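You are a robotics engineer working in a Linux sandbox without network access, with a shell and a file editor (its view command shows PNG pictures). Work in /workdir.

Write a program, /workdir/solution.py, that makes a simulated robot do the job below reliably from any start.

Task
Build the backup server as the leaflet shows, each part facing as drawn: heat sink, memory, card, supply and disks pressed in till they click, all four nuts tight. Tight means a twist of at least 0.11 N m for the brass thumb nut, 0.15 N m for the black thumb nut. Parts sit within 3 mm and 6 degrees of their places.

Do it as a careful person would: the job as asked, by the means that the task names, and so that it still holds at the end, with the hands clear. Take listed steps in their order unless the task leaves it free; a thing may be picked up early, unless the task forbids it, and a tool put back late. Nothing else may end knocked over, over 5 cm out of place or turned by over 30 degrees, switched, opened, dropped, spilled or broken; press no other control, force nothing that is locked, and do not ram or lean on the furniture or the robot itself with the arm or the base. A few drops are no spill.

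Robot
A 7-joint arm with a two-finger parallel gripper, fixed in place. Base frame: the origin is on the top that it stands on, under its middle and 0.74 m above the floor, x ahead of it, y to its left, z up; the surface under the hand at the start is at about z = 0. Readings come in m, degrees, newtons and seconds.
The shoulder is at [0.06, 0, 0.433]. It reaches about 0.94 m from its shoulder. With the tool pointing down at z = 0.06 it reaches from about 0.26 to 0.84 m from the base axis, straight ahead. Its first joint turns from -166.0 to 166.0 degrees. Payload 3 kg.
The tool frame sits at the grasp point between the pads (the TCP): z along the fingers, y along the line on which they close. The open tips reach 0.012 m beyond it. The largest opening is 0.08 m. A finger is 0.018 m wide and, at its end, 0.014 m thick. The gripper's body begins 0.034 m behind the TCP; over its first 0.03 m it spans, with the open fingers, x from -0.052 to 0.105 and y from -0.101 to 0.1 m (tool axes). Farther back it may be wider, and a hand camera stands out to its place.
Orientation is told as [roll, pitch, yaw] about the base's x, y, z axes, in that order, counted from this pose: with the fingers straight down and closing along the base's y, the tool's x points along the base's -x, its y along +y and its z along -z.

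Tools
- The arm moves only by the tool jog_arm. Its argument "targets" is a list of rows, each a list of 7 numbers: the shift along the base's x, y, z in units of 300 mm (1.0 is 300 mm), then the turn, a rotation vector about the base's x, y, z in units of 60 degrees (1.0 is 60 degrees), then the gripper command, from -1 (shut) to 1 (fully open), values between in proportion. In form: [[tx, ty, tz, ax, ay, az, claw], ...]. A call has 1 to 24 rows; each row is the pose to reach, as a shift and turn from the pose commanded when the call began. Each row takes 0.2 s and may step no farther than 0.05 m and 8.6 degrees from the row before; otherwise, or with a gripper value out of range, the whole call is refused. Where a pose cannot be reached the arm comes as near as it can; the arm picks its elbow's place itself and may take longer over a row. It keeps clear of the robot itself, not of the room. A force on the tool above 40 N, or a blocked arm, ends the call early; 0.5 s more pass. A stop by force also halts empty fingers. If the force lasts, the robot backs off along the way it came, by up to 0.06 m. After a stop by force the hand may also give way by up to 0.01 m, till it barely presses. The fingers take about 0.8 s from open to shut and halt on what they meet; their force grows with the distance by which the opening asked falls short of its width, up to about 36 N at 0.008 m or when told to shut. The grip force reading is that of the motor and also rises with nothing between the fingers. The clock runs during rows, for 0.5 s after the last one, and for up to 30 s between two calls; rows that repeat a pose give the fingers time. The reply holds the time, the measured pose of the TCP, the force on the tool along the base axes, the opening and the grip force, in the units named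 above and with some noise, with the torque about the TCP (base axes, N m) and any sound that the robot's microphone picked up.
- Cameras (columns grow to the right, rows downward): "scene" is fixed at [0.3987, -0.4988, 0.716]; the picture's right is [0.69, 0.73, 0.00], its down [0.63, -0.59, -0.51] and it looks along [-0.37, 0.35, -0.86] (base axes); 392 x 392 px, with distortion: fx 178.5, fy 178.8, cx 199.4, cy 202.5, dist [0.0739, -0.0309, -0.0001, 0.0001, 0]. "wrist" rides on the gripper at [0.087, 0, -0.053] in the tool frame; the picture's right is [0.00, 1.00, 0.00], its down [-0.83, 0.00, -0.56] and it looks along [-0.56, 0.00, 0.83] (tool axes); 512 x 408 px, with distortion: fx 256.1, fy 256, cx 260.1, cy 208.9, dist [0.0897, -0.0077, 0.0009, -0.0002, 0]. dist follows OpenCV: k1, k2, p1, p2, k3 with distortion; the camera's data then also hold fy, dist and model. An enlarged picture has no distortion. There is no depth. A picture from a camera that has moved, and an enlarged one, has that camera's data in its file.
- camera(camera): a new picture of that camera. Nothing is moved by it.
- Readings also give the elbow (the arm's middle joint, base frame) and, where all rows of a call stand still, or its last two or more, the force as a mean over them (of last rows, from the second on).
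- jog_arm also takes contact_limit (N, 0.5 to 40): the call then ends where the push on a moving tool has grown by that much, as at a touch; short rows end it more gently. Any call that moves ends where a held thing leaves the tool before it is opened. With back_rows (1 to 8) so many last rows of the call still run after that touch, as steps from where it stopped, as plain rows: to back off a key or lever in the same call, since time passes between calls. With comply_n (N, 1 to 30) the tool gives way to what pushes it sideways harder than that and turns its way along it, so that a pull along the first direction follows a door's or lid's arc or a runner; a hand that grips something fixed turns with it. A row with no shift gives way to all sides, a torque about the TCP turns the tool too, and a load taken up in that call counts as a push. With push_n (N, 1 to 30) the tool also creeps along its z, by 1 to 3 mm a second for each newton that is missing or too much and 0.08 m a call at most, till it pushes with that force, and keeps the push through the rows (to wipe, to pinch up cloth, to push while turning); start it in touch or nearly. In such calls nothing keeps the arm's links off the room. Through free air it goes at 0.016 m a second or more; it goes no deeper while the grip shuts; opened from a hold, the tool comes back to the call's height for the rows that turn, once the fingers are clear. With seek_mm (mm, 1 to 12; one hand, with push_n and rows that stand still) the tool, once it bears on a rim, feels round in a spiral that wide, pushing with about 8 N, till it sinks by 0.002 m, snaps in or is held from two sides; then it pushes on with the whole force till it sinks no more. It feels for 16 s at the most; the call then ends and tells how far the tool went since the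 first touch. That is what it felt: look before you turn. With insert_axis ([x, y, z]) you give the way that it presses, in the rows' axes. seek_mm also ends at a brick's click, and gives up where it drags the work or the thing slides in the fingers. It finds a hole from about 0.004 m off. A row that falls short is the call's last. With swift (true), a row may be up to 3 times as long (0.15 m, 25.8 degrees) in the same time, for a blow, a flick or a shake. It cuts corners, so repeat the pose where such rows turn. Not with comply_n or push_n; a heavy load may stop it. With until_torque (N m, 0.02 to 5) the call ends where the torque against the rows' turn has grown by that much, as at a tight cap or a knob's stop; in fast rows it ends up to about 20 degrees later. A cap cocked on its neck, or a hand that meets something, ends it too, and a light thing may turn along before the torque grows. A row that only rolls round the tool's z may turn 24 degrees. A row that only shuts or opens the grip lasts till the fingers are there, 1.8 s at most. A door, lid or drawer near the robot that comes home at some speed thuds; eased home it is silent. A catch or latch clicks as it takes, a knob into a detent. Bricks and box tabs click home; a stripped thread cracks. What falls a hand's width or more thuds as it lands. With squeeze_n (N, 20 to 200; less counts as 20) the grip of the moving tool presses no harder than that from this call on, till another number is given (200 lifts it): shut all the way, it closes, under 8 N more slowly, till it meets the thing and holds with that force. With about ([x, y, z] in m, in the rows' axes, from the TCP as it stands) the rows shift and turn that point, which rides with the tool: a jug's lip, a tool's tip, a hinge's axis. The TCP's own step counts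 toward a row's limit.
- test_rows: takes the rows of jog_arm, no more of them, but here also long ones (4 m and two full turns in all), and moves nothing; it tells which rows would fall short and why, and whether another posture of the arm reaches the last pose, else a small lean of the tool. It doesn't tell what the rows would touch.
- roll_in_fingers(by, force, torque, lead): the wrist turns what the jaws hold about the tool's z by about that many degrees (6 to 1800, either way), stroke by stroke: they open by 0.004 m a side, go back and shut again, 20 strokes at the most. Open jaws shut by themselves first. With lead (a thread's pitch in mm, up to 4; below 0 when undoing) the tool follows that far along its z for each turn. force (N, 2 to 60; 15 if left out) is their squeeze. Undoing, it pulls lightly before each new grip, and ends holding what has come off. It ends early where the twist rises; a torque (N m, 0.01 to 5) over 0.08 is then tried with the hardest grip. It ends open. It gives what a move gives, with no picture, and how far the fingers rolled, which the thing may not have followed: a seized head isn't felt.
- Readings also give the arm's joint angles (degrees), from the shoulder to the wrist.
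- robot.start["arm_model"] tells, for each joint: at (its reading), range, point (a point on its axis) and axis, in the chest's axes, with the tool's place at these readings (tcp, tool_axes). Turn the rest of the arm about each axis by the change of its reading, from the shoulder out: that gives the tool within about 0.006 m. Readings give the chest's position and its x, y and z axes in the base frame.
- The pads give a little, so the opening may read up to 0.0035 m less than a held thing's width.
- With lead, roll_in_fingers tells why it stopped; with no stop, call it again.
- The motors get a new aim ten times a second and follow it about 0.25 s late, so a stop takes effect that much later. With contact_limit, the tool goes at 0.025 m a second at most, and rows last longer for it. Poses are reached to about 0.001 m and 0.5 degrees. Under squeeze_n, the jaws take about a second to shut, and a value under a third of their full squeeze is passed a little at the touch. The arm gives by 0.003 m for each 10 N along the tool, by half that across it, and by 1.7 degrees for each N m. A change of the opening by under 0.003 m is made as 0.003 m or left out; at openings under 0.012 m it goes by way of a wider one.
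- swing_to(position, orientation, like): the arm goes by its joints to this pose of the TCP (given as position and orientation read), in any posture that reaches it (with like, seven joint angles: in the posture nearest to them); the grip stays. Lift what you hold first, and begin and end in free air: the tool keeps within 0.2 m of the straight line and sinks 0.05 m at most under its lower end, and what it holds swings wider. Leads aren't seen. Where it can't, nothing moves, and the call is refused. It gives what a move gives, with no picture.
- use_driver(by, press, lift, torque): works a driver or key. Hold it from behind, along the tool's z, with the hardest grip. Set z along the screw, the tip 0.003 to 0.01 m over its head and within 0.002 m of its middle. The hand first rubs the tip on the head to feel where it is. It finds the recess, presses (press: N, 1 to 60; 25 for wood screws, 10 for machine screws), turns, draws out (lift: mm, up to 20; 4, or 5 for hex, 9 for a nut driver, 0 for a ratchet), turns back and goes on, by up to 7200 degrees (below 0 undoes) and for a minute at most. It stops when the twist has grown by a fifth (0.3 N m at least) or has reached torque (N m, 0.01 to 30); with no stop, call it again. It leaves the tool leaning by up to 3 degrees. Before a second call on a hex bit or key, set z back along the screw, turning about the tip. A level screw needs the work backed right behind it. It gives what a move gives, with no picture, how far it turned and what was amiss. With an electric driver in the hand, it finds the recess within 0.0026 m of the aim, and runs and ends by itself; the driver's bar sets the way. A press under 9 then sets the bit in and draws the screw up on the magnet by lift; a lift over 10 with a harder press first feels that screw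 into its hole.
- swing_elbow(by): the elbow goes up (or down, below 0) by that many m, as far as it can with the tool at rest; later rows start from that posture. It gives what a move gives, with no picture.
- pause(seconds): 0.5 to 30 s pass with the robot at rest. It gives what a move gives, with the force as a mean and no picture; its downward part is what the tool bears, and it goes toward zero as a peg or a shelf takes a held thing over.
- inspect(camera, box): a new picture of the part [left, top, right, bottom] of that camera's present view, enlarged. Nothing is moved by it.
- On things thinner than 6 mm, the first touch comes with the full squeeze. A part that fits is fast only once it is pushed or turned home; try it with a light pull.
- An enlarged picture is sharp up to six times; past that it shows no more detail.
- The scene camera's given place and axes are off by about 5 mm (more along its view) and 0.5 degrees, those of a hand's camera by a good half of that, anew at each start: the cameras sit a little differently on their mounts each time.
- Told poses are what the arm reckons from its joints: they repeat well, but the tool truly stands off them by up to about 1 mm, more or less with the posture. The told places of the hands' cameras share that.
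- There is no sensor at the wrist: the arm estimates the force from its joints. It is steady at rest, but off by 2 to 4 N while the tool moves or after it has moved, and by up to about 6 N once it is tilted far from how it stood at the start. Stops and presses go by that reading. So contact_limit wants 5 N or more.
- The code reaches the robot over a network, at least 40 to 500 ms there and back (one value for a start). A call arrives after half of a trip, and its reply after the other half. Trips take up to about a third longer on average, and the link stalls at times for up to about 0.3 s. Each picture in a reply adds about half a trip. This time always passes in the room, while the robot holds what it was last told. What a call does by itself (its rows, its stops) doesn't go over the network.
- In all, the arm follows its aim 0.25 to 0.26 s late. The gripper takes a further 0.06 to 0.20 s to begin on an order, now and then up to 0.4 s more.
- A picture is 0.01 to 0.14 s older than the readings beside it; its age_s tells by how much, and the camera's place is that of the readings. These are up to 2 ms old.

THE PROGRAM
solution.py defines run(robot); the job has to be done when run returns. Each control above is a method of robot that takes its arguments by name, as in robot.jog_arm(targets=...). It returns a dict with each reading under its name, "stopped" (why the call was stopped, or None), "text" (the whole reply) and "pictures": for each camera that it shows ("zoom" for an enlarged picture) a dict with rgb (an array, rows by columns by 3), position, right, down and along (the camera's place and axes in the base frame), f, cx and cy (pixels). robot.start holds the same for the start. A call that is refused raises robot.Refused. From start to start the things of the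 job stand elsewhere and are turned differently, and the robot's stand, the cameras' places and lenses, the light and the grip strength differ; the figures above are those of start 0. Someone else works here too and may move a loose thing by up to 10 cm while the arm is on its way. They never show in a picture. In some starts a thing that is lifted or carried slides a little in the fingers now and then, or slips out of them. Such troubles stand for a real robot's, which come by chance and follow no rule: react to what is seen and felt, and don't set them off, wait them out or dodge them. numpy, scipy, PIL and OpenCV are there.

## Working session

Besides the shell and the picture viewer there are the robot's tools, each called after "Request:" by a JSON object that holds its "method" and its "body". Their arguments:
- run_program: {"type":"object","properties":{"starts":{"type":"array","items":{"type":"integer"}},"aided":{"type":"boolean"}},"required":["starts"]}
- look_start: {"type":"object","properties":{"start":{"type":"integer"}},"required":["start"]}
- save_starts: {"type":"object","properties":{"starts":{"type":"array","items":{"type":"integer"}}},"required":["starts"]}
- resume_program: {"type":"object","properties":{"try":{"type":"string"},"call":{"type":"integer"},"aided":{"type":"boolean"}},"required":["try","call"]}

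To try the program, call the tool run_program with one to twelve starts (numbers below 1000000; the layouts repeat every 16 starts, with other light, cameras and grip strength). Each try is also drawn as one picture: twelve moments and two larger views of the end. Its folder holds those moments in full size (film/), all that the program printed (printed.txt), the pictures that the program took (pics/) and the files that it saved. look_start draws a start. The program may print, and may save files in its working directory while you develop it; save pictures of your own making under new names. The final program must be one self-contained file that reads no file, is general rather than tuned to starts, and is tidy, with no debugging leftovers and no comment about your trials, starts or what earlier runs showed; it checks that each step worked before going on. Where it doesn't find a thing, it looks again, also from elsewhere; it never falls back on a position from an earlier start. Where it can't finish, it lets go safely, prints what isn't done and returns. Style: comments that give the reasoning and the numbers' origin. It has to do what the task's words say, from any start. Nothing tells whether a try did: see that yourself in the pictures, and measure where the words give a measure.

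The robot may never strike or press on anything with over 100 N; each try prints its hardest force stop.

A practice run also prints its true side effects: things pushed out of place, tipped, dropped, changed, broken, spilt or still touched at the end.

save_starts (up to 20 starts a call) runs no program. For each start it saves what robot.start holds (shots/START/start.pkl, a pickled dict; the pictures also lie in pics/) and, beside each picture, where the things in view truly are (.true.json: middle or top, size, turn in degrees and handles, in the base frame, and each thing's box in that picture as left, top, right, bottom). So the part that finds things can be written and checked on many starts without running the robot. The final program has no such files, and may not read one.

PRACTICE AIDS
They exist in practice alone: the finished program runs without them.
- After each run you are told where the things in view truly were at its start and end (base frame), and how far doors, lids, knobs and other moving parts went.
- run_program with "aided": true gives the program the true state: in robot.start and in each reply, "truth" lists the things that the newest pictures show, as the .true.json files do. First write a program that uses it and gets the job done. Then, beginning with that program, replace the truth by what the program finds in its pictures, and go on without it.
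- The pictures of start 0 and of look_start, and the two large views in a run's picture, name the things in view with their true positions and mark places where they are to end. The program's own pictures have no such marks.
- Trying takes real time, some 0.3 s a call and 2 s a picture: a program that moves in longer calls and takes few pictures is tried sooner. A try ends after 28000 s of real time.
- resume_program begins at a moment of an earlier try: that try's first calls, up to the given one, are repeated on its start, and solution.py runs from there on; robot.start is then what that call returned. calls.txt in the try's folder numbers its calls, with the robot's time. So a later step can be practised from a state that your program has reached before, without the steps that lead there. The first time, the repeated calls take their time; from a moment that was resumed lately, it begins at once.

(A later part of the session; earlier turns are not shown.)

```bash
cd /workdir && cat src/20_arm.py
```

```text
# ---------------------------------------------------------------------------------------------------------------------
# The arm: kinematics, clearance and motion
# ---------------------------------------------------------------------------------------------------------------------

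# Link offsets and joint ranges as robot.start["arm_model"] gives them, reduced to the all-zero posture.
SHOULDER = np.array([0.06, 0, 0.433])
UPPER_ARM = np.array([0.0825, 0, 0.316])
FOREARM = np.array([-0.0825, 0, 0.384])
WRIST_TO_TCP = np.array([-0.088, 0, 0.207])
JOINT_RANGE = np.array([[-164, 164], [-99, 99], [-164, 164], [6, 174], [-164, 164], [-33, 179], [-209, 119]], float)
DOWN = np.diag([-1.0, 1, -1])  # the tool's axes at orientation [0, 0, 0]
FULL_OPENING = 0.08
OUT_OF_REACH = "out of reach"
TOUCH = 7  # N; the force reading wanders by up to 4 N while the arm moves

# Outlines, from the data sheet and pictures of the robot. Tool frame: palm (two steps), box on its back, camera,
# camera strut and flange; then the handle and the cable plug.
HAND = Boxes.of([(-21, 21, -102, 102, -55, -34), (-29, 29, -103, 103, -100, -55), (-53, -20, -19, 19, -73, -34),
                 (74, 111, -15, 15, -80, -46), (25, 80, -6, 6, -97, -65), (-45, 45, -45, 45, -160, -100)])
FITTINGS = Boxes.of([(0, 75, -80, 0, -138, -102), (-35, 0, 0, 112, -118, -78)])
WRIST = Boxes.of([(-135, 50, -60, 60, -55, 55)])  # in the frame after joint 6
FOREARM_BULK = Boxes.of([(-55, 55, -60, 130, -200, 55), (-60, 60, -60, 60, -400, -200)])  # in the frame after joint 5
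# The mounting plate overhangs the table; on it stand the foot and the column, here as balls (x, y, z, radius).
# The sizes include the berth that the arm itself gives them, as test_rows tells it.
PLATE = Boxes.of([(-300, 145, -130, 215, 64, 101)])
COLUMN = np.r_[[(45, 62, 163, 46), (66, 27, 166, 72), (71, 6, 165, 87), (66, 19, 127, 72), (66, 8, 185, 81)],
               np.linspace((60, 0, 240, 68), (60, 0, 500, 78), 11)] * MM
# A mast stands on the plate behind the column, and the arm does not keep clear of it by itself.
MAST = Boxes.of([(-205, -135, 135, 205, 100, 1000)])
# With the elbow folded, the wrist comes close to the shoulder's housing. Balls after joint 1, joint 5 and joint 6:
HOUSING = np.array([(0, y, 0, 56) for y in (-74, -37, 0, 37, 74)] + [(0, 0, -z, 57) for z in range(40, 201, 40)]) * MM
FOREARM_BALLS = np.array([(0, 85, 0, 46), (0, 45, 0, 48), (0, 85, -60, 40), (0, 75, -120, 35), (0, 30, -200, 55)]) * MM
WRIST_BALLS = np.array([(0, 0, 0, 52), (-44, 0, 0, 48), (-88, 0, -40, 46), (-88, 0, 0, 46), (-88, 0, 60, 45)]) * MM
LINK_MARGIN = 0.016  # the arm stops when these come about this close
SWING_MARGIN = 0.028  # swing_to keeps this much farther off them than jog_arm does


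def fingers(opening):
    """Pad and two steps of the slanted shank of each finger, in the tool frame."""
    half = opening / MM / 2
    steps = [(9, 0, 14, -9, 12), (9.5, 6, 22, -22, -9), (10.5, 14, 27, -34, -22)]
    return Boxes.of([(-x, x, side * (half + y0), side * (half + y1), z0, z1)
                     for side in (1, -1) for x, y0, y1, z0, z1 in steps])


def tool_turn(yaw, lean=0):
    """Tool axes for a yaw, leaning about the closing line; a positive lean raises the camera."""
    return rot(2, yaw) @ rot(1, lean) @ DOWN


def forward(q):
    """TCP, tool axes, wrist centre and the axes after joints 5 and 6, for an array of postures."""
    upper = rot(2, q[..., 0]) @ rot(1, q[..., 1]) @ rot(2, q[..., 2])
    fore = upper @ rot(1, q[..., 3])
    wrist = SHOULDER + upper @ UPPER_ARM + fore @ FOREARM
    fifth = fore @ rot(2, q[..., 4])
    sixth = fifth @ rot(1, q[..., 5])
    return wrist + sixth @ WRIST_TO_TCP, sixth @ rot(2, q[..., 6]), wrist, fifth, sixth


def postures(pose, step=3.0):
    """All postures that reach a pose: joint 7 is swept, the rest follows in closed form."""
    q7 = np.arange(*JOINT_RANGE[6], step)
    sixth = pose.R @ rot(2, -q7)
    to_shoulder = SHOULDER - pose.t + sixth @ WRIST_TO_TCP
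    a, b = norm(UPPER_ARM), norm(FOREARM)
    found = []
    with np.errstate(invalid="ignore"):
        q4 = np.degrees(np.arccos((norm(to_shoulder) ** 2 - a * a - b * b) / (2 * a * b))
                        + math.atan2(UPPER_ARM[0], UPPER_ARM[2]) - math.atan2(FOREARM[0], FOREARM[2]))
        from_fore = -(FOREARM + rot(1, -q4) @ UPPER_ARM)
        from_sixth = np.einsum("nji,nj->ni", sixth, to_shoulder)
        spread = np.arccos(from_fore[:, 2] / np.hypot(from_sixth[:, 0], from_sixth[:, 2]))
        for wrist_side in (1, -1):
            q6 = wrap(np.degrees(wrist_side * spread - np.arctan2(from_sixth[:, 0], from_sixth[:, 2])))
            v = np.einsum("nij,nj->ni", rot(1, q6), from_sixth)
            q5 = wrap(np.degrees(np.arctan2(from_fore[:, 1], from_fore[:, 0]) - np.arctan2(v[:, 1], v[:, 0])))
            upper = sixth @ rot(1, -q6) @ rot(2, -q5) @ rot(1, -q4)
            for s in (1, -1):
                q1, q2, q3 = np.degrees([np.arctan2(s * upper[:, 1, 2], s * upper[:, 0, 2]),
                                         s * np.arccos(np.clip(upper[:, 2, 2], -1, 1)),
                                         np.arctan2(s * upper[:, 2, 1], -s * upper[:, 2, 0])])
                found.append(np.stack([q1, q2, q3, q4, q5, q6, q7], 1))
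        found = np.concatenate(found)
        return found[joint_room(found) > 0.5]


def joint_room(q):
    return np.minimum(q - JOINT_RANGE[:, 0], JOINT_RANGE[:, 1] - q).min(-1)


def body_gaps(boxes, origins, turns):
    """Distance of tool-frame boxes from the robot's own plate, mast and column."""
    gaps = boxes.gaps(origins, turns, Boxes.join([PLATE, MAST]))
    local = np.einsum("nji,nkj->nki", turns, COLUMN[:, :3] - origins[:, None])
    local = np.einsum("mji,nkmj->nkmi", boxes.axes, local[:, :, None] - boxes.centres, optimize=True)
    return np.minimum(gaps, (norm(np.maximum(abs(local) - boxes.halves, 0)) - COLUMN[:, 3:]).min((1, 2)))


def shoulder_gaps(q):
    """Distance of the forearm and the wrist from the shoulder's housing, for an array of postures."""
    _, _, wrist, fifth, sixth = forward(q)
    balls = np.concatenate([fifth @ FOREARM_BALLS[:, :3].T, sixth @ WRIST_BALLS[:, :3].T], 2) + (wrist - SHOULDER)[..., None]
    apart = norm((rot(2, -q[:, 0]) @ balls).transpose(0, 2, 1)[:, :, None] - HOUSING[:, :3])
    return (apart - np.r_[FOREARM_BALLS, WRIST_BALLS][:, 3:] - HOUSING[:, 3]).min((1, 2))


def mast_gaps(q):
    return FOREARM_BULK.gaps(*forward(q)[2:4], MAST)


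def leeway(q):
    """How far (degrees) postures are from the joints' ends, or from the shoulder's housing at 3 mm a degree."""
    return np.minimum(joint_room(q), (shoulder_gaps(q) - LINK_MARGIN) / 0.003) if len(q) else np.zeros(0)


def stack(poses):
    return np.array([p.t for p in poses]), np.array([p.R for p in poses])


def line(first, last, spacing=0.01):
    count = 2 + int(max(norm(last.t - first.t) / spacing, norm(turn_between(first.R, last.R)) / 7))
    return [first.towards(last, share) for share in np.linspace(0, 1, count)]


class Clearance:
    """How much room the arm has among given obstacles, with a given opening and load (tool frame)."""

    def __init__(self, obstacles, opening, load=None):
        self.obstacles, self.opening = obstacles, opening
        self.hand = Boxes.join([HAND, fingers(opening)] + ([] if load is None else [load]))
        self.moving = Boxes.join([self.hand, FITTINGS])

    def gaps(self, origins, turns):
        """For each pose of the tool, its distance from the things and from the robot's own body."""
        return self.moving.gaps(origins, turns, self.obstacles), body_gaps(self.hand, origins, turns)

    def to_things(self, poses):
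        return self.moving.gaps(*stack(poses), self.obstacles).min()

    def to_body(self, poses):
        return body_gaps(self.hand, *stack(poses)).min()

    def are_open(self, things, body):
        """Whether a swing can begin or end at such distances."""
        return (things > 0.028) & (body > SWING_MARGIN + 0.004)

    def of_links(self, q):
        _, _, wrist, fifth, sixth = forward(q)
        return np.minimum.reduce([WRIST.gaps(wrist, sixth, self.obstacles), body_gaps(WRIST, wrist, sixth) + 0.01,
                                  FOREARM_BULK.gaps(wrist, fifth, self.obstacles), shoulder_gaps(q) - LINK_MARGIN])

    def allows(self, q, berth=0.012):
        return (self.of_links(q) > berth) & (mast_gaps(q) > 0)

    def of_postures(self, q):
        things, body = self.gaps(*forward(q)[:2])
        return np.minimum.reduce([things, self.of_links(q), 4 * (body - SWING_MARGIN) + 0.01])

    def joint_room(self, poses):
        """How far (degrees) the joints stay from their ends along these poses, in the best posture that is clear."""
        choices, room = posture_choices(poses, np.zeros(7))
        return room[self.allows(choices)].max(initial=0) if len(choices) else 0

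    def ways_out(self, poses):
        """Ways from the first pose to open air, shortest first: straight up, then level, outwards or sideways."""
        tool = poses[0]
        headings = rot(2, [0, 45, -45, 90, -90]) @ unit((tool.t - SHOULDER) * [1, 1, 0])
        shifts = np.arange(0, 0.23, 0.01)[:, None, None, None] * Z + headings[:, None] * np.arange(0, 0.12, 0.01)[:, None]
        origins = tool.t + shifts.reshape(-1, 3)
        things, body = np.reshape(self.gaps(origins, np.tile(tool.R, (len(origins), 1, 1))), (2, *shifts.shape[:3]))
        clear = ((np.minimum.accumulate(body[:, :1, :1]) > min(body[0, 0, 0], 0) - 0.002) & self.are_open(things, body)
                 & (np.minimum.accumulate(things, 2) > 0.011) & (np.minimum.accumulate(body, 2) > 0))
        shifts = sorted(shifts[clear], key=lambda shift: shift[2] + 1.3 * norm(shift[:2]) - 0.2 * shift @ headings[0])
        while shifts:
            way = [tool.shifted(shifts[0] * Z), tool.shifted(shifts[0])]
            if self.joint_room(way[::-1] + poses) > 2:
                yield way
            shifts = [shift for shift in shifts if norm(shift - shifts[0]) > 0.018]

    def ways_off(self, tool):
        """The ends of straight ways outwards from the robot's foot that draw away from things, longest first."""
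        outwards = unit((tool.t - SHOULDER) * [1, 1, 0])
        for reach, turn, lift in itertools.product((0.1, 0.06, 0.03), (0, 35, -35, 70, -70), (0.04, 0, 0.08, 0.13)):
            way = line(tool, tool.shifted(reach * rot(2, turn) @ outwards + lift * Z), 0.005)
            things = self.gaps(*stack(way))[0]
            if (things > np.minimum(things[0] + 0.3 * norm(stack(way)[0] - tool.t), 0.008) - 0.003).all():
                yield way[-1]


def posture_choices(poses, near):
    """Postures for the first pose, best first, from which the following poses can be reached in the same manner."""
    start = postures(poses[0])
    room = leeway(start)
    for pose in poses[1:]:
        later = postures(pose)
        if not len(start) or not len(later):
            return start[:0], room[:0]
        # Joints 1 and 3 trade off freely while the upper arm is upright, so the wrist and elbow tell the manner.
        change = abs(start[:, None, 3:] - later[None, :, 3:]).max(2)
        change = np.maximum(change, abs(start[:, None, :3] - later[None, :, :3]).max(2) / 3)
        room = np.minimum(room, np.where(change < 35, leeway(later)[None] - change / 20, -1).max(1))
    cost = (-12 * np.minimum(room, 12) + 0.25 * abs(start - near).max(1) + 2 * np.maximum(abs(start[:, 1]) - 50, 0)
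            + 0.3 * abs(start[:, 2]))
    order = np.argsort(cost)
    order = order[room[order] > 0]
    return start[order], room[order]


def joint_line(first, last, spacing=2.5):
    return np.linspace(first, last, 2 + int(abs(last - first).max() / spacing))


def plan_path(start, goal, clearance, random):
    """Corner postures of a clear path in joint space, or None. Low paths with a wide berth are tried first."""
    ends = np.array([start, goal])
    end_tcp, end_turns = forward(ends)[:2]
    end_gaps = clearance.of_postures(ends)
    if end_gaps.min() < 0.002:
        return None
    least_down = min(0.7, -end_turns[:, 2, 2].max() - 0.1)  # the tool stays within 45 degrees of pointing down
    least_to_mast = min(0, mast_gaps(ends).min() - 0.002)

    def clear(q, berth):
        tcp, turns = forward(q)[:2]
        if tcp[:, 2].max() > end_tcp[:, 2].max() + headroom or mast_gaps(q).min() < least_to_mast:
            return False
        # An end may itself lie closer to something; the berth asked for grows with the distance from it.
        wanted = np.clip((end_gaps - 0.002 + 0.15 * norm(tcp[:, None] - end_tcp)).min(1), 0.002, berth)
        return (-turns[:, 2, 2]).min() > least_down and (clearance.of_postures(q) >= wanted).all()

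    def free(a, b, berth):
        q = joint_line(a, b)
        return clear(q[::4], berth) and clear(q, berth)

    def sample():
        q = start + (goal - start) * random.uniform(-0.1, 1.1)
        q += random.normal(0, 1, 7) * [15, 12, 15, 10, 20, 15, 25] * random.uniform(0.3, 2) - [0, 8, 0, 4, 0, 0, 0]
        return np.clip(q, JOINT_RANGE[:, 0] + 3, JOINT_RANGE[:, 1] - 3)

    for berth, headroom, rounds in ((0.03, 0.1, 120), (0.02, 0.14, 200), (0.018, 0.3, 200), (0.010, 1, 400)):
        if free(start, goal, berth):
            return [goal]
        trees = [[start]], [[goal]]  # each entry is the path from that end to a node
        for _ in range(rounds):
            q = sample()
            if not clear(q[None], berth):
                continue
            links = []
            for tree in trees:
                nearest = sorted(tree, key=lambda path: norm(path[-1] - q) + 10 * len(path))[:2]
                links.append(next((path for path in nearest if free(path[-1], q, berth)), None))
                if links[-1]:
                    tree.append(links[-1] + [q])
            if all(links):
                path, corners = links[0] + [q] + links[1][::-1], []
                while len(path) > 1:
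                    skip = next(i for i in range(len(path) - 1, 0, -1) if i == 1 or free(path[0], path[i], berth))
                    path = path[skip:]
                    corners.append(path[0])
                return corners
    return None


def routes(first, last):
    """Ways for the tool round the robot from one pose to another: ever higher and wider, and turning either way."""
    offsets = [pose.t - SHOULDER for pose in (first, last)]
    bearings, radii = np.array([(math.degrees(math.atan2(v[1], v[0])), norm(v[:2])) for v in offsets]).T
    short = wrap(Pose(R=last.R @ first.R.T).yaw)
    for lift, bulge in sorted(itertools.product((0, 0.03, 0.07, 0.12), (0, 0.04, 0.09)), key=sum):
        level = max(first.t[2], last.t[2]) + lift
        for turn in (short, short - math.copysign(360, short)):
            lean = turn_between(first.R, rot(2, -turn) @ last.R)
            yield turn, [Pose(SHOULDER * X + level * Z + rot(2, np.interp(s, (0, 1), bearings)) @ X
                              * (np.interp(s, (0, 1), radii) + bulge * math.sin(math.pi * s)),
                              rot(2, s * turn) @ turn_by(s * lean) @ first.R) for s in np.linspace(0, 1, 9)] + [last]


def through(corners, spacing):
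    """Poses along the straight lines between corners, less the first."""
    return [pose for a, b in zip(corners, corners[1:]) for pose in line(a, b, spacing)[1:]]


class Arm:
    """The robot's controls, with the commanded pose kept track of."""

    def __init__(self, robot):
        self.robot = robot
        self.random = np.random.default_rng(0)
        self.opening = FULL_OPENING  # as commanded
        self.heard = ""
        self.has_lost_load = False
        self.note(robot.start)
        self.aim = self.pose

    def note(self, reply):
        self.reply = reply
        self.pose = Pose(reply["position"], Rotation.from_euler("xyz", reply["orientation"], degrees=True).as_matrix() @ DOWN)
        self.q = np.array(reply["joint angles"])
        self.width = reply["width"]
        self.force = np.array(reply.get("mean force", reply["ft_force"]))
        self.heard += "".join(re.findall("heard:.*", reply["text"]))
        if "left the tool" in (reply.get("stopped") or ""):
            self.aim, self.has_lost_load = self.pose, True
            raise Trouble("the part slipped out of the fingers")
        return reply

    @property
    def has_clicked(self):
        """A catch takes with a snap and comes undone with a pop."""
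        return self.heard.rfind("snap") > self.heard.rfind("pop")

    def rows(self, poses, openings=None):
        return [[*map(float, (p.t - self.aim.t) / 0.3), *map(float, turn_between(self.aim.R, p.R) / 60),
                 float(2 * opening / FULL_OPENING - 1)] for p, opening in zip(poses, openings or itertools.repeat(self.opening))]

    def run_rows(self, poses, openings=None, **options):
        """One jog_arm call through these poses; returns why it stopped early, or None."""
        reply = self.robot.jog_arm(targets=self.rows(poses, openings), **options)
        self.opening = openings[-1] if openings else self.opening
        self.note(reply)
        stopped = reply["stopped"] or (OUT_OF_REACH if OUT_OF_REACH in reply["text"] else None)
        self.aim = self.pose if stopped or "push_n" in options else poses[-1]
        return stopped

    def follow(self, corners, step=0.02, **options):
        """Goes along straight lines; returns why it stopped early, or None."""
        poses = through([self.aim] + list(corners), step) + [corners[-1]]
        for first in range(0, len(poses), 24):
            stopped = self.run_rows(poses[first:first + 24], **options)
            if stopped:
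                return stopped
        return None

    def shift(self, by, **options):
        return self.follow([self.aim.shifted(by)], **options)

    def go(self, *corners, step=0.02):
        """Moves through free air, where any stop is trouble."""
        stopped = self.follow(corners, step)
        if stopped:
            raise Hindered("the arm stopped on its way: " + stopped)

    def settle(self, goal, point=0 * Z):
        """Goes to a nearby pose, with a point of the tool's frame right on its place.

        The joints stick and slip, so the arm stops up to 1 mm off its aim; but its readings tell by how much.
        """
        aim = goal
        for gain in (0.7, 0.5, 0.5, 0.4, 0.4, 0.4):
            self.go(aim, step=0.008)
            miss = goal @ point - self.pose @ point
            LOG("    settle", miss / MM, turn_between(self.pose.R, goal.R))
            if norm(miss[:2]) < 0.55 * MM and abs(miss[2]) < 1 * MM:
                break
            aim = aim.shifted(gain * miss)

    def can_follow(self, corners):
        return "fall short" not in self.robot.test_rows(targets=self.rows(corners))["text"]

    def can_reach(self, pose, opening):
        """Whether, by the arm's own reckoning, some posture reaches this pose clear of the robot itself."""
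        text = self.robot.test_rows(targets=self.rows([pose], [opening]))["text"]
        return "fall short" not in text or "another posture" in text

    def set_opening(self, opening):
        self.opening = opening
        # Letting go of a part that has latched can jolt the arm into a stop, which also halts the fingers.
        if self.run_rows([self.aim] * 2) and opening:
            self.run_rows([self.aim] * 2)

    def swing(self, goal_q):
        """Follows the straight line in joint space, in stretches short enough for swing_to to take them directly."""
        q, stretch = joint_line(self.q, goal_q)[1:], 12
        while len(q):
            end = q[:stretch][-1]
            tcp, turn = forward(end)[:2]
            orientation = Rotation.from_matrix(turn @ DOWN).as_euler("xyz", degrees=True)
            try:
                reply = self.note(self.robot.swing_to(position=tcp.tolist(), orientation=orientation.tolist(), like=end.tolist()))
            except self.robot.Refused:
                if stretch == 1:
                    return False
                stretch //= 2
                continue
            self.aim = self.pose if reply["stopped"] else Pose(tcp, turn)
            if reply["stopped"]:
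                raise Hindered("the arm stopped on its way: " + reply["stopped"])
            q = q[stretch:]
        return True

    def is_well_placed(self, poses, clearance):
        """Whether the present posture, carried on through these poses, keeps the links off things and off each other."""
        q = self.q[None]
        for options in map(postures, poses):
            if not len(options):
                return False
            q = options[np.argmin(abs(options - q) @ [0.3, 0.3, 0.3, 0.3, 1, 0.3, 1])][None]
            if shoulder_gaps(q)[0] < min(0.04, shoulder_gaps(options).max() - 0.015):
                return False
        return clearance.allows(q, 0.008)[0] and joint_room(self.q) > 0.5

    def unfold(self, clearance):
        """Close to its foot the folded arm may be unable to rise or to turn, so it reaches out. Returns if it did."""
        ends = clearance.ways_off(self.aim) if norm((self.aim.t - SHOULDER)[:2]) < 0.36 else ()
        end = next((end for end in ends if self.can_follow([end])), None)
        LOG("unfold", self.aim.t / MM, end and end.t / MM)
        return end is not None and not self.follow([end], 0.005, contact_limit=2 * TOUCH)

    def rise(self, clearance):
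        """Gets the hand into open air, or at least up as far as it goes."""
        for attempt in range(4):
            if clearance.are_open(*clearance.gaps(*stack([self.aim])))[0]:
                return
            for way in itertools.islice(clearance.ways_out([self.aim]), 15):
                if self.can_follow(way) and not self.follow(way):
                    return
            if not attempt:
                self.shift(0.04 * Z, step=0.01)
            elif not self.unfold(clearance):
                return

    def travel(self, poses, clearance):
        """Goes to the first pose through free air, in a posture that can go on through the others, if it can."""
        return self.cross_over(poses, clearance) or self.unfold(clearance) and self.cross_over(poses, clearance)

    def cross_over(self, poses, clearance):
        self.rise(clearance)
        berth = np.clip(clearance.to_things([self.aim, poses[0]]) - 0.002, 0.003, 0.025)
        failed = []
        for turn, route in routes(self.aim, poses[0]):
            way = through([self.aim] + route, 0.02)
            if failed.count(turn) < 3 and clearance.to_things(way) > berth and clearance.to_body(way) > 0.008:
                if self.can_follow(route + poses[1:]):
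                    stopped = self.follow(route, 0.04)
                    if stopped not in (None, OUT_OF_REACH):
                        raise Hindered("the arm stopped on its way: " + stopped)
                    if not stopped and self.is_well_placed(poses, clearance) and self.can_follow(poses):
                        return True
                    break
                failed.append(turn)
        # The arm does not get there in its present manner, so it changes its posture on the way.
        LOG("swing", self.q.round(), len(failed))
        choices = posture_choices(poses, self.q)[0]
        if len(choices):
            choices = choices[clearance.allows(choices)]
        for _ in range(4):
            if not len(choices):
                break
            goal = choices[0]
            choices = choices[abs(choices - goal)[:, 4:].max(1) > 12]
            corners = plan_path(self.q, goal, clearance, self.random)
            if corners and all(self.swing(corner) for corner in corners) and self.can_follow(poses):
                return True
        return False
```

```bash
cd /workdir && cat src/50_handling.py
```

```text
# ---------------------------------------------------------------------------------------------------------------------
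# Handling: picking a part up and bringing it to its place
# ---------------------------------------------------------------------------------------------------------------------

# Where each part is gripped: a point in its frame (mm), the closing line's yaw (0 is along y) and its width there (mm).
# The tips reach 6 mm past the point, which keeps them clear of the rims and neighbours at the part's place.
DISK_HOLDS = [((18, 0, 108), 90, 29.4), ((0, 0, 88), 90, 69.7)]
HOLDS = {BOARD: [((*CHIPSET, 12), 0, 22), ((*CHIPSET, 22.5), 90, 22)],
         BRASS_NUT: [((0, 0, 17), 0, 17.5)],
         PROCESSOR: [((0, 0, 7.8), yaw, 33.8) for yaw in (0, 90)],
         HEAT_SINK: [((0, 0, 23), yaw, 46) for yaw in (0, 90)],
         MEMORY: [((0, 0, 21), 90, 68)],
         CARD: [((0, -12, 36), 90, 13.8), ((0, 0, 35), 0, 44)],
         SUPPLY: [((0, 0, z), 0, 43.3) for z in (27, 33)],  # the higher one keeps the palm off a leaflet that is close
         FAN: [((0, 0, 40), 90, 15), ((0, 0, 39), 0, 50)],
         DISKS["blue"]: DISK_HOLDS, DISKS["orange"]: DISK_HOLDS,
         BAR: [((0, 0, 8), 90, 16)],
         BLACK_NUT: [((0, 0, 16), 0, 22.5)]}
PAD_POINT = 6 * MM  # beyond the TCP
# Close to the robot's foot only narrow ranges of lean fit, so the small leans come in fine steps.
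LEANS = sorted({*range(-132, 133, 12), *range(-52, 53, 4)})
ROUGH_LEANS = (0, 12, -12, 20, -20, 30, 38, 42, -36, 52, -52, 66)
ROUGH_DEPTHS = np.array([17, 14, 12, 10, 8.5, 7, 6, 5, 4, 3, 2]) * MM  # below the part's top; the deepest clear one counts
WIDEST = 0.073  # what the fingers can take with some play
PLAY, RELEASE = 9 * MM, 5 * MM  # the fingers open this much wider than the part, to take it and to let it go
HOVER = 12 * MM  # a part is lined up this far above where it first meets its seat
BACK = Pose(-0.05 * Z)  # drawn back like this from a grip, the camera has a good view of the part
MAT_LEVEL = Boxes.of([(-1000, 1000, -1000, 1000, -100, MAT / MM)])
CARRY_FLOOR = Boxes.of([(-1000, 1000, -1000, 1000, -100, 50)])  # room for a low thing that someone has moved


class Grip:
    """The tool's pose in a part's frame, and the width there."""

    def __init__(self, tool, width, cost=0.0, square=None):
        self.tool, self.width, self.cost = tool, width, cost
        self.square = square  # for a rough grip: the tool's pose if the pads turn the part square to them

    def opening(self, play):
        return min(self.width + play, FULL_OPENING)


def grips(kind):
    """All grips on a kind of part, the straight and deep ones first."""
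    found = []
    for rank, (point, yaw, width) in enumerate(HOLDS[kind]):
        for turn, lean, back in itertools.product(range(0, 360, 180 if kind.period else 15), LEANS, (0, 1.5, 3, 4.5)):
            tool = Pose(np.array(point) * MM, tool_turn(yaw + turn, lean)) @ Pose(-(PAD_POINT + back * MM) * Z)
            bite = kind.shape.high[2] - min((tool @ (np.array([x, 0, 12]) * MM))[2] for x in (-9, 9))
            if abs(lean) > 45 or bite > 0.0035:  # how far the deeper corner of a tip gets below the part's top
                found.append(Grip(tool, width * MM, 0.2 * rank + 0.15 * back + 0.8 * bool(lean) + abs(lean) / 60))
    room = HAND.gaps(*stack([grip.tool for grip in found]), kind.hull)
    return sorted((grip for grip, gap in zip(found, room) if gap > 0.002), key=lambda grip: grip.cost)


def rough_grips(thing, obstacles):
    """Grips from above on a part however it lies, good enough to move it or to turn it over."""
    kind, R, found = thing.kind, thing.pose.R, []
    up = np.argmax(abs(R[2]))
    first, upward = np.eye(3)[(up + 1) % 3], np.eye(3)[up] * np.sign(R[2, up])
    is_round = kind.period == 0 and up == 2
    for turn in range(0, 360, 15 if is_round else 90):
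        # In the part's frame: along the pads, along the closing line, and up.
        axes = np.stack([first, np.cross(upward, first), upward], 1) @ rot(2, turn)
        low, high = np.array([kind.shape.extent(axis) for axis in axes.T]).T
        size, roll = high - low, math.degrees(math.asin(R[2] @ axes[:, 1]))
        # Where room is short the hand may come askew, or level over a part that slants.
        skews = [0 * Z] + [angle * Z for angle in (15, -15, 30, -30) if not is_round] + [-roll * X] * (3 < abs(roll) < 25)
        for skew, lean, aside in itertools.product(skews, ROUGH_LEANS, (0, -0.27, 0.27)):
            angle = math.radians(norm(skew))
            width = size[1] / math.cos(angle) + min(0.018, size[0 if skew[2] else 2]) * math.tan(angle)
            if width > WIDEST:
                continue
            # The tips' lowest corner goes to some depth, and the middle of what the pads then cover goes on the spot.
            turned, corner = tool_turn(0, lean), np.array([-9 * np.sign(lean), 0, 12]) * MM
            inwards, sunk = turned @ (PAD_POINT * Z - corner), size[1] / 2 * abs(math.sin(math.radians(skew[0])))
            depths = ROUGH_DEPTHS[ROUGH_DEPTHS < size[2] + 0.004]
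            spot = (low + high) / 2 + aside * size * X
            tips = spot - np.minimum(1, np.minimum(depths, size[2]) / 2 / inwards[2])[:, None] * inwards
            tips[:, 2] = high[2] - depths - sunk
            squares = [Pose(R=axes) @ Pose(tip - turned @ corner, turned) for tip in tips]
            tools = [nudged(Pose(), Pose(axes @ spot, axes), np.r_[0, 0, 0, skew]) @ square for square in squares]
            clear = fingers(min(width + PLAY, FULL_OPENING)).gaps(*stack([thing.pose @ t for t in tools]), obstacles, 0.003)
            i = np.argmax(clear > 0.0012)
            if clear[i] > 0.0012 and HAND.gaps(*stack([tools[i]]), kind.hull)[0] > 0.002:
                shallow = max(0, 1 - depths[i] / min(size[2] - 0.001, 0.01))
                cost = 1.8 + abs(lean) / 60 + 1.5 * abs(aside) + 2 * shallow + norm(skew) ** 0.5 / 4
                found.append(Grip(tools[i], width, cost, squares[i]))
    return found


def quarter_turns(kind, turn):
    """How many turns about a closing line bring a part upright from a rest. Upside down counts as the worst."""
    up = np.argmax(abs(turn[2]))
    if up == 2:
        return 0 if turn[2, 2] > 0 else 3
    return 1 if (kind.shape.high - kind.shape.low)[1 - up] < WIDEST else 2


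def alike(kind, pose):
    """All poses in which a part looks as it does in this one."""
    return [pose @ at(0, 0, 0, yaw) for yaw in range(0, 360, kind.period or 15)]


class Handler:
    def __init__(self, scene):
        self.scene, self.arm = scene, scene.arm
        self.held = self.grip = self.taken = None  # `taken` is the tool's pose on the part when it last moved there
        self.grips = {kind: grips(kind) for kind in KINDS}
        self.rough = None, []  # the pose that rough grips were last worked out for, and those grips
        self.bench = None  # the place that the mainboard came from: flat, free and easy to reach
        self.intent, self.failures = None, []  # the tool's pose that is being worked at, and those that did not work out

    def rough_grips(self, thing):
        if self.rough[0] is not thing.pose:
            # The ground that a part lies on counts, even where no mat is known.
            ground = Boxes.of([span(thing.middle / MM, 120, 120, -50, min(thing.lowest, MAT) / MM - 0.3)])
            self.rough = thing.pose, rough_grips(thing, Boxes.join([self.scene.obstacles(thing), ground]))
        return self.rough[1]

    def ease(self, tool, clearance, rise=0.05):
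        """How comfortably the tool gets to a pose and away again: up to 2, and below 0 where it cannot."""
        if tool.R[2, 2] > -0.35 or clearance.to_things([tool]) < 0.001 or HAND.gaps(*stack([tool]), MAT_LEVEL)[0] < 0.002:
            return -1
        above, back = tool.shifted(rise * Z), tool @ BACK
        way = line(tool, above) + line(tool, back)
        gap = min(clearance.to_things(way), 0.5 * clearance.to_body(way) + 0.001)
        room = clearance.joint_room([tool, above]) if gap > 0.001 else 0
        failed = sum(math.exp(-(norm(turn_between(other.R, tool.R)) / 12) ** 2)
                     for other in self.failures if norm(other.t - tool.t) < 0.02)
        return (min(gap / 0.006, 1) + min(room / 12, 1)) * 0.35 ** failed if room > 2 else -1

    def is_reached(self, tools, hover, clearance):
        """The costly checks: a way in to these poses, and the arm's own word where they are close to its body."""
        way = next(clearance.ways_out([hover, *tools]), None)
        nearer = [tool.shifted(0.002 * unit((SHOULDER - tool.t) * [1, 1, 0])) for tool in tools]
        return way is not None and all(clearance.to_body([tool]) > 0.015 or self.arm.can_reach(tool, clearance.opening)
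                                       for tool in nearer + line(hover, way[0], 0.03))

    def choose(self, thing, goals, entry, roughly):
        """The best grip with the best of the goals for it, or None if no grip suits both the part and a goal."""
        obstacles, known = self.scene.obstacles(thing), {}
        options = sorted(self.grips[thing.kind] + (self.rough_grips(thing) if roughly else []), key=lambda grip: grip.cost)
        # A part that looks the same when turned round is still best left facing as it came.
        goal_costs = [norm(turn_between(thing.pose.R, goal.R)) / (150 if thing.kind.period else 900) for goal in goals]

        def key(tool, opening):
            return tuple(np.round(np.r_[tool.t * 200, tool.R.ravel() * 5, opening * 100], 1) + 0)

        def ease(tool, opening, rise):
            if key(tool, opening) not in known:
                known[key(tool, opening)] = self.ease(tool, Clearance(obstacles, opening), rise)
            return known[key(tool, opening)]

        def holds_up(grip, tool, play, hover):
            clearance = self.travelling(thing, grip, grip.opening(play))
            if not self.is_reached([tool], tool.shifted(hover * Z), clearance):
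                known[key(tool, clearance.opening)] = -1
            return known[key(tool, clearance.opening)] > 0

        for _ in range(25):
            best, choice = -math.inf, None
            for grip in options:
                if 6 - grip.cost - min(goal_costs) < best:
                    break
                tool = thing.pose @ grip.tool
                here = ease(tool, grip.opening(PLAY), 0.05)
                merit = here - grip.cost - norm(turn_between(self.arm.aim.R, tool.R)) / 900
                for goal, cost in zip(goals, goal_costs) if here > 0 else ():
                    there = ease(goal @ grip.tool, grip.opening(RELEASE), entry + 0.03) if merit + 4 - cost > best else -1
                    if there > 0 and merit + 2 * there - cost > best:
                        best, choice = merit + 2 * there - cost, (grip, goal)
            if not choice:
                return None
            grip, goal = choice
            LOG("choose", thing.kind.name, best, "cost", grip.cost, "width", grip.width / MM, "lean", round(math.degrees(math.asin(0.999999 * grip.tool.R[2, 0]))), "yaw", round(Pose(R=goal.R @ grip.tool.R @ DOWN).yaw), len(known))
            if (holds_up(grip, thing.pose @ grip.tool, PLAY, 0.02)
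                    and holds_up(grip, goal @ grip.tool, RELEASE, entry + HOVER)):
                return choice
        return None

    def travelling(self, *carrying):
        """The clearance for longer moves, as things are now or with a given thing, grip and opening."""
        thing, grip, opening = carrying or (self.held, self.grip, self.arm.opening)
        load = thing and thing.kind.hull.placed(grip.tool.inv)
        return Clearance(Boxes.join([self.scene.obstacles(thing), CARRY_FLOOR]), opening, load)

    def rise(self):
        self.arm.rise(self.travelling())

    def come_over(self, hover, *onward):
        """Travels to open air near a pose and comes in to it, in a posture that can go on through further poses."""
        self.intent, clearance = onward[0], self.travelling()
        for above, outside in itertools.islice(clearance.ways_out([hover, *onward]), 3):
            if self.arm.travel([outside, above, hover, *onward], clearance):
                break
        else:
            raise Hindered("found no clear way to " + np.array2string(hover.t, precision=3))
        if not self.held:
            self.arm.go(above, hover)
            return
        self.arm.go(above)
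        # The part may have slid down in the fingers on its way, and then it touches early.
        if self.arm.follow([hover], step=0.005, contact_limit=TOUCH):
            self.arm.go(self.arm.aim.shifted(min(HOVER, above.t[2] - self.arm.aim.t[2]) * Z))

    def pick(self, thing, goals, entry, roughly=False):
        """Picks a part up with a grip that also suits one of the goals; returns that goal, or None if no grip does."""
        arm, scene, kind = self.arm, self.scene, thing.kind
        seen_from_afar = False
        for _ in range(4):
            choice = self.choose(thing, goals, entry, roughly)
            if not choice:
                return None
            grip, goal = choice
            arm.set_opening(grip.opening(PLAY))
            planned = thing.pose @ grip.tool
            self.come_over(planned @ BACK, planned)
            if not scene.refresh(thing) and not seen_from_afar:
                seen_from_afar = scene.look_again(thing)
                if not seen_from_afar:
                    scene.lose(thing)
                    raise Trouble("the " + kind.name + " is no longer where it was")
                continue
            tool = thing.pose @ grip.tool
            LOG("pick", kind.name, "off plan", (tool.t - planned.t) / MM, turn_between(planned.R, tool.R))
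            if (norm(tool.t - planned.t) < 0.01 and norm(turn_between(planned.R, tool.R)) < 8
                    and self.ease(tool.shifted(0.001 * Z), Clearance(scene.obstacles(thing), arm.opening)) > 0):
                break
            self.rise()
        else:
            raise Hindered("the " + kind.name + " is not seen the same way twice")
        self.take(thing, grip)
        self.rise()
        return goal

    def take(self, thing, grip):
        """Brings the open fingers round a part, shuts them and lifts it a little."""
        arm, tool, is_rough = self.arm, thing.pose @ grip.tool, grip.square is not None
        arm.settle(tool @ Pose(-0.02 * Z))
        # A part that lies flat offers so little that the tips go down till they touch the ground.
        to_ground = 0.003 * Z * (is_rough and thing.middle[2] - thing.lowest < 0.004)
        if arm.shift(tool.t - arm.pose.t - to_ground, step=0.004, contact_limit=TOUCH) and norm(tool.t - arm.pose.t) > 0.003:
            self.leave(thing, grip, "the fingers met something beside the ")
        arm.set_opening(0)
        LOG("  gripped", arm.width / MM, (arm.pose.t - tool.t) / MM)
        # The pads give by up to 3.5 mm. In a rough grip the part may turn, and be caught by any narrower spot.
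        if not (0.002 if is_rough else grip.width - 0.0045) < arm.width < grip.width + 0.003:
< truncated lines 249-277 >
...ot(2, yaw)) @ guesses[2][1].shifted(-point)))
        found = [self.scene.measure(kind, guess, [view], (1.5, 1.5, 1.5, 3, 3, 4), pads) for _, guess in guesses]
        pose, sureness = found[np.argmax([fitted[1] - doubt for fitted, (doubt, _) in zip(found, guesses)])]
        LOG("  rough", view.name, [round(float(f[1]), 2) for f in found], (self.held_pose().inv @ pose).t / MM, turn_between(self.held_pose().R, pose.R))
        if sureness > 0.4:
            self.grip.tool = self.taken = pose.inv @ tool
        return sureness > 0.3

    def held_pose(self):
        return self.arm.pose @ self.grip.tool.inv

    def has_dropped(self):
        return self.held is not None and (self.arm.has_lost_load
                                          or self.arm.width < min(self.grip.width - 0.006, self.grip.width / 2))

    def check_load(self):
        if self.has_dropped():
            raise Trouble("the " + self.held.kind.name + " slipped out")

    def look_at_load(self, in_doubt=False):
        """Measures how the part sits in the fingers now; returns whether it could."""
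        self.check_load()
        thing, kind, pads = self.held, self.held.kind, self.taken @ Pose(PAD_POINT * Z)
        before = thing.pose = self.arm.pose @ self.taken.inv
        view = self.scene.close_up(before @ kind.shape.corners, 0.018, thing)
        pose, sureness = self.scene.measure(kind, before, [view], (0.7, 0.7, 0.5, 0.7, 0.8, 1.1), pads)
        LOG("  load", view.name, sureness, (before.inv @ pose).t / MM, turn_between(np.eye(3), (before.inv @ pose).R))
        # Between the pads a part can only slide in their plane (mm) and turn about the closing line.
        slides = itertools.product((0, -6, 6), (0, 5, 10, 15, 20, -5), (0, -10, 10, -20, 20))
        to_beat, in_sight = sureness + 0.06, view.cover(kind.shape, before) + 0.01
        for x, z, turn in slides if in_doubt or sureness < 0.58 else [(0, 0, 0)]:
            guess = nudged(before, pads, np.array([x * MM, 0, z * MM, 0, turn, 0]))
            slid, share = self.scene.measure(kind, guess, [view], (3, 1.2, 3, 1.5, 5, 2.5), pads)
            merit = share * min(1, 0.1 + view.cover(kind.shape, slid) / in_sight) - 0.002 * norm(slid.t - before.t) / MM
            if merit > max(to_beat, 0.4):
                pose, sureness, to_beat, self.taken = slid, share, merit, slid.inv @ self.arm.pose
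                LOG("  slid", sureness, (before.inv @ pose).t / MM, turn_between(np.eye(3), (before.inv @ pose).R))
        # The distance from the camera shows only in the part's size, with its edges placed to some 0.3 mm. Within that
        # doubt the part is taken to have slid down (by some 2 mm) rather than sideways (0.4 mm) since it was picked.
        sight, moved = pose @ pads.t - view.camera.t, pose @ pads.t - before @ pads.t
        doubt, weights = 0.3 * MM * norm(sight) / kind.shape.radius, unit(sight) / (np.array([0.4, 0.4, 2]) * MM) ** 2
        error = moved @ weights / (unit(sight) @ weights + doubt ** -2)
        LOG("  depth", error / MM, doubt / MM)
        if abs(error) < 2.5 * doubt:
            pose = pose.shifted(-error * unit(sight))
        if sureness > 0.35:
            thing.pose, self.grip = pose, Grip(pose.inv @ self.arm.pose, self.grip.width)
        return sureness > 0.35

    def ease_with_load(self, goals, entry):
        """The goal that suits the present grip best, and its ease."""
        clearance = Clearance(self.scene.obstacles(self.held), self.grip.opening(RELEASE))
        return max(((self.ease(goal @ self.grip.tool, clearance, entry + 0.03), goal) for goal in goals),
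                   key=lambda option: option[0], default=(-1, None))

    def feel_in(self, goal):
        """Lets a part that stands on a rim feel for its hole; returns how far it then stays above a pose."""
        self.arm.run_rows([self.arm.aim] * 4, push_n=9, seek_mm=4, insert_axis=[0, 0, -1])
        LOG("  felt", (self.held_pose().t - goal.t) / MM, self.arm.force, self.arm.reply["text"][-230:].replace("\n", " "))
        self.check_load()
        return (self.held_pose().t - goal.t)[2]

    def lower(self, goal, beyond):
        """Lowers the held part till it touches or is a little beyond a pose; returns how far it stays above that."""
        way = (self.held_pose().t - goal.t)[2] + beyond
        self.arm.shift(-way * Z, step=0.002 if way < 0.035 else 0.004, contact_limit=TOUCH)
        self.check_load()
        LOG("  lowered", (self.held_pose().t - goal.t) / MM, self.arm.force)
        return (self.held_pose().t - goal.t)[2]

    def back_off(self):
        """Draws the hand back along the fingers, as far as it goes."""
        if not self.arm.follow([self.arm.aim @ Pose(-0.02 * Z)], 0.005):
            self.arm.follow([self.arm.aim @ BACK @ Pose(0.02 * Z)])

    def release(self):
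        self.held.pose = self.held_pose()
        self.held = None
        self.arm.set_opening(self.grip.opening(RELEASE))
        self.back_off()

    def set_down(self, goal, entry):
        """Sets the held part down for a new grip; `entry` is the depth of the holder there, if any."""
        thing, tool = self.held, goal @ self.grip.tool
        self.come_over(tool.shifted((entry + HOVER) * Z), tool)
        self.look_at_load()
        self.arm.settle((goal @ self.grip.tool).shifted((entry + 0.006) * Z), self.grip.tool.inv.t)
        short = self.lower(goal, 0.004)
        if entry and short > 0.004:
            short = self.feel_in(goal)
        if short > (0.004 if entry else 0.008):
            self.arm.shift(HOVER * Z, step=0.005)
            raise Hindered("the " + thing.kind.name + " does not come down where it should")
        self.release()
        thing.level = Thing(thing.kind, goal).lowest
        self.rise()

    def holder_places(self, thing):
        """The poses in which a part stands in an empty holder of its kind, and the holder's depth."""
        holder = HOLDERS.get(thing.kind)
        poses = [pose for other in self.scene.fixtures if other.kind is holder for pose in alike(thing.kind, other.pose)]
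        return self.vacant(thing, poses, holder), holder and holder.shape.high[2]

    def vacant(self, thing, poses, holder=None):
        """Those of the poses in which a part would not run into anything but a given kind of holder."""
        taken = Boxes.join([other.hull for other in self.scene.things + self.scene.fixtures
                            if other is not thing and other.kind is not holder])
        return [pose for pose in poses if Thing(thing.kind, pose.shifted(0.004 * Z)).gap_to(taken) > 0.002]

    def resting_places(self, thing):
        """Sets of poses to lay a part down in, on the bench or on something tall: righted if possible, else as it lies."""
        kind, thin = thing.kind, thing.kind in (MEMORY, CARD)  # thin parts do not stand on an edge
        others = [other for other in self.scene.things if other is not thing]
        # With a small part, the hand turned on its side only clears the table if the part rests on something tall.
        # On the long supply it also has to lie near an end.
        tops = [other.pose @ (other.kind.shape.high * Z + x * X) for other in others
                if other.kind in (SUPPLY, HEAT_SINK) and other.pose.tilt < 8 and kind.shape.radius < 0.04
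                for x in ((0.034, -0.034) if thin and other.kind is SUPPLY else (0,))]
        spots = [self.bench @ (x * X) for x in (0, 0.04, -0.04) if self.bench]
        spots = [spot for spot in spots if all(norm((other.middle - spot)[:2]) > 0.04 for other in others)][:1]
        lying = thing.flattened()[0].pose.R
        turns = [RESTS[rest] for rest in kind.rests
                 if quarter_turns(kind, RESTS[rest]) < quarter_turns(kind, lying) and not thin]
        turns = sorted(turns, key=lambda turn: quarter_turns(kind, turn)) + [lying] * bool(not thin or abs(lying[2, 2]) < 0.5)
        for turn, point in itertools.product(turns, tops + spots if thin else spots + tops):
            resting = [Thing(kind, Pose(R=rot(2, yaw) @ turn)) for yaw in range(0, 360, 15)]
            yield self.vacant(thing, [part.pose.shifted(point - [*part.middle[:2], part.lowest]) for part in resting])

    def stopovers(self, thing, goals, entry):
        """Where to set a part down for a better grip, as poses and their entry. First comes its holder, then the
        places from which one more grip brings it there or to a goal, and then the others."""
        obstacles, holders, places = self.scene.obstacles(thing), self.holder_places(thing), list(self.resting_places(thing))

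        def suits(grip, poses, play, rise):
            return any(self.ease(pose @ grip.tool, Clearance(obstacles, grip.opening(play)), rise) > 1.3 for pose in poses)

        yield holders
        onward = [grip for grip in self.grips[thing.kind] if thing.kind.period  # a round part has grips from all sides
                  and any(suits(grip, poses, RELEASE, 0.03 + depth) for poses, depth in ((goals, entry), holders) if poses)]
        for poses in places:
            yield [pose for pose in poses if any(suits(grip, [pose], PLAY, 0.05) for grip in onward)], 0
        yield from ((poses, 0) for poses in places)

    def ease_at_stopover(self, poses, entry):
        """As ease_with_load, but fingertips that reach a little below the part do no harm here."""
        ease, goal = self.ease_with_load([pose.shifted(0.003 * Z) for pose in poses], entry)
        return ease, goal and goal.shifted(-0.003 * Z)

    def put_back(self, goals=(), entry=0):
        """Gets rid of the held part, at a stopover if the grip allows it."""
        self.held.pose = self.held_pose()
        for poses, depth in self.stopovers(self.held, goals, entry):
            ease, goal = self.ease_at_stopover(poses, depth)
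            if ease > 0:
                try:
                    return self.set_down(goal, depth)
                except Hindered:
                    self.check_load()
        self.shed()

    def shed(self, right_here=False):
        """Lowers the load till it touches, on the bench if it can, and lets go. How it then lies has to be seen anew."""
        if self.bench and not right_here:
            turn = tool_turn(math.degrees(math.atan2(self.bench.t[1], self.bench.t[0])))
            self.arm.travel([Pose(self.bench.t + z * Z, turn) for z in (0.22, 0.03)], self.travelling())
        self.arm.shift(-self.arm.pose.t * Z, step=0.004, contact_limit=TOUCH)
        self.scene.lose(self.held)
        self.grip.width = self.arm.width + 0.01
        self.release()
        self.rise()

    def shoves(self, thing):
        """Ways to move a part with the shut fingers, most useful first: the tool's point, its way and if it is on top."""
        hull, obstacles, options = thing.kind.hull, Boxes.join([self.scene.obstacles(thing), PLATE]), []
        points, turns = thing.hull.lattice(0.004), np.array([tool_turn(yaw) for yaw in range(0, 360, 45)])
        top = points[norm((points - thing.middle)[:, :2]) < 0.012, 2].max(initial=thing.middle[2])
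        for way in rot(2, np.arange(0, 360, 20)) @ X:
            # Raised a little, so that what it lies on does not count, the part must not run into anything.
            shifts = np.arange(0, 0.061, 0.005)[:, None] * way
            gaps = hull.gaps(*stack([thing.pose.shifted(shift + 0.003 * Z) for shift in shifts]), obstacles)
            for shift in shifts[np.minimum.accumulate(gaps) > min(gaps[0], 0.001) - 0.002][3::3]:
                # What counts is the room that the open hand would have round it then.
                origins = np.tile(thing.middle + shift + 0.01 * Z, (len(turns), 1))
                room = np.minimum(*Clearance(obstacles, FULL_OPENING).gaps(origins, turns)).clip(-0.01, 0.008).mean()
                merit = room + 0.03 * norm(shift) + 0.001 * self.arm.random.random()
                behind = thing.middle + way * (((points - thing.middle) @ way).min() - 0.02)
                options += [(merit, np.r_[behind[:2], z + 0.012], shift + 0.006 * way, False)
                            for z in (thing.lowest + 0.0015, thing.middle[2])]
                options.append((merit - 0.003, np.r_[thing.middle[:2], top + 0.016], shift, True))
        return [option[1:] for option in sorted(options, key=lambda option: -option[0])]

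    def shove(self, thing):
        """Pushes a part that cannot be gripped, or drags it by its top, to where there is more room, if it can."""
        arm, everything, others = self.arm, Clearance(self.scene.obstacles(), 0), Clearance(self.scene.obstacles(thing), 0)
        for (point, way, on_top), lean, yaw in itertools.product(self.shoves(thing), (0, 25), range(0, 360, 30)):
            tool = Pose(point, tool_turn(yaw, lean))
            if (others.to_things(line(tool, tool.shifted(way))) > 0.001 and self.ease(tool, everything) > 0.6
                    and self.ease(tool.shifted(way), others) > 0.3):
                break
        else:
            return
        LOG("shove", thing.kind.name, point / MM, way / MM, on_top, lean, yaw)
        arm.set_opening(0)
        self.come_over(tool.shifted(0.02 * Z), tool, tool.shifted(way))
        self.scene.lose(thing)
        arm.follow([tool.shifted(-0.012 * Z * on_top)], step=0.004, contact_limit=TOUCH)
        stopped = arm.shift(way, step=0.004, **{"push_n": 7} if on_top else {"contact_limit": 2 * TOUCH})
        LOG("  shoved", arm.pose.t / MM, arm.force, stopped)
        arm.shift(0.02 * Z - 0.004 * unit(way) * (not on_top), step=0.005)
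        raise Trouble("the " + thing.kind.name + " had to be moved to get a grip on it")

    def fetch(self, thing, goals, entry):
        """Gets a part into the fingers in a grip that suits one of the goals, setting it down in between if need be."""
        if thing.views and thing.attempts % 4 == 0:  # a fallen part that has defied three tries is moved
            self.shove(thing)
        visited = []
        for _ in range(5):
            goal = self.pick(thing, goals, entry)
            if goal:
                return goal
            visited.append(Thing(thing.kind, thing.pose))
            for poses, depth in self.stopovers(thing, goals, entry):
                poses = [pose for pose in poses if not any(
                    norm(pose @ thing.kind.shape.middle - before.middle) < 0.01
                    and norm(turn_between(pose.R, before.pose.R)) < 55 for before in visited)]
                stopover = poses and self.pick(thing, poses, depth, True)
                if stopover and self.ease_at_stopover([stopover], depth)[0] < 0:
                    raise Trouble("the " + thing.kind.name + " has turned in the fingers")
                if stopover:
                    self.set_down(stopover, depth)
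                    break
            else:
                break
        self.shove(thing)
        self.scene.lose(thing)
        raise Trouble("no grip suits the " + thing.kind.name)
```

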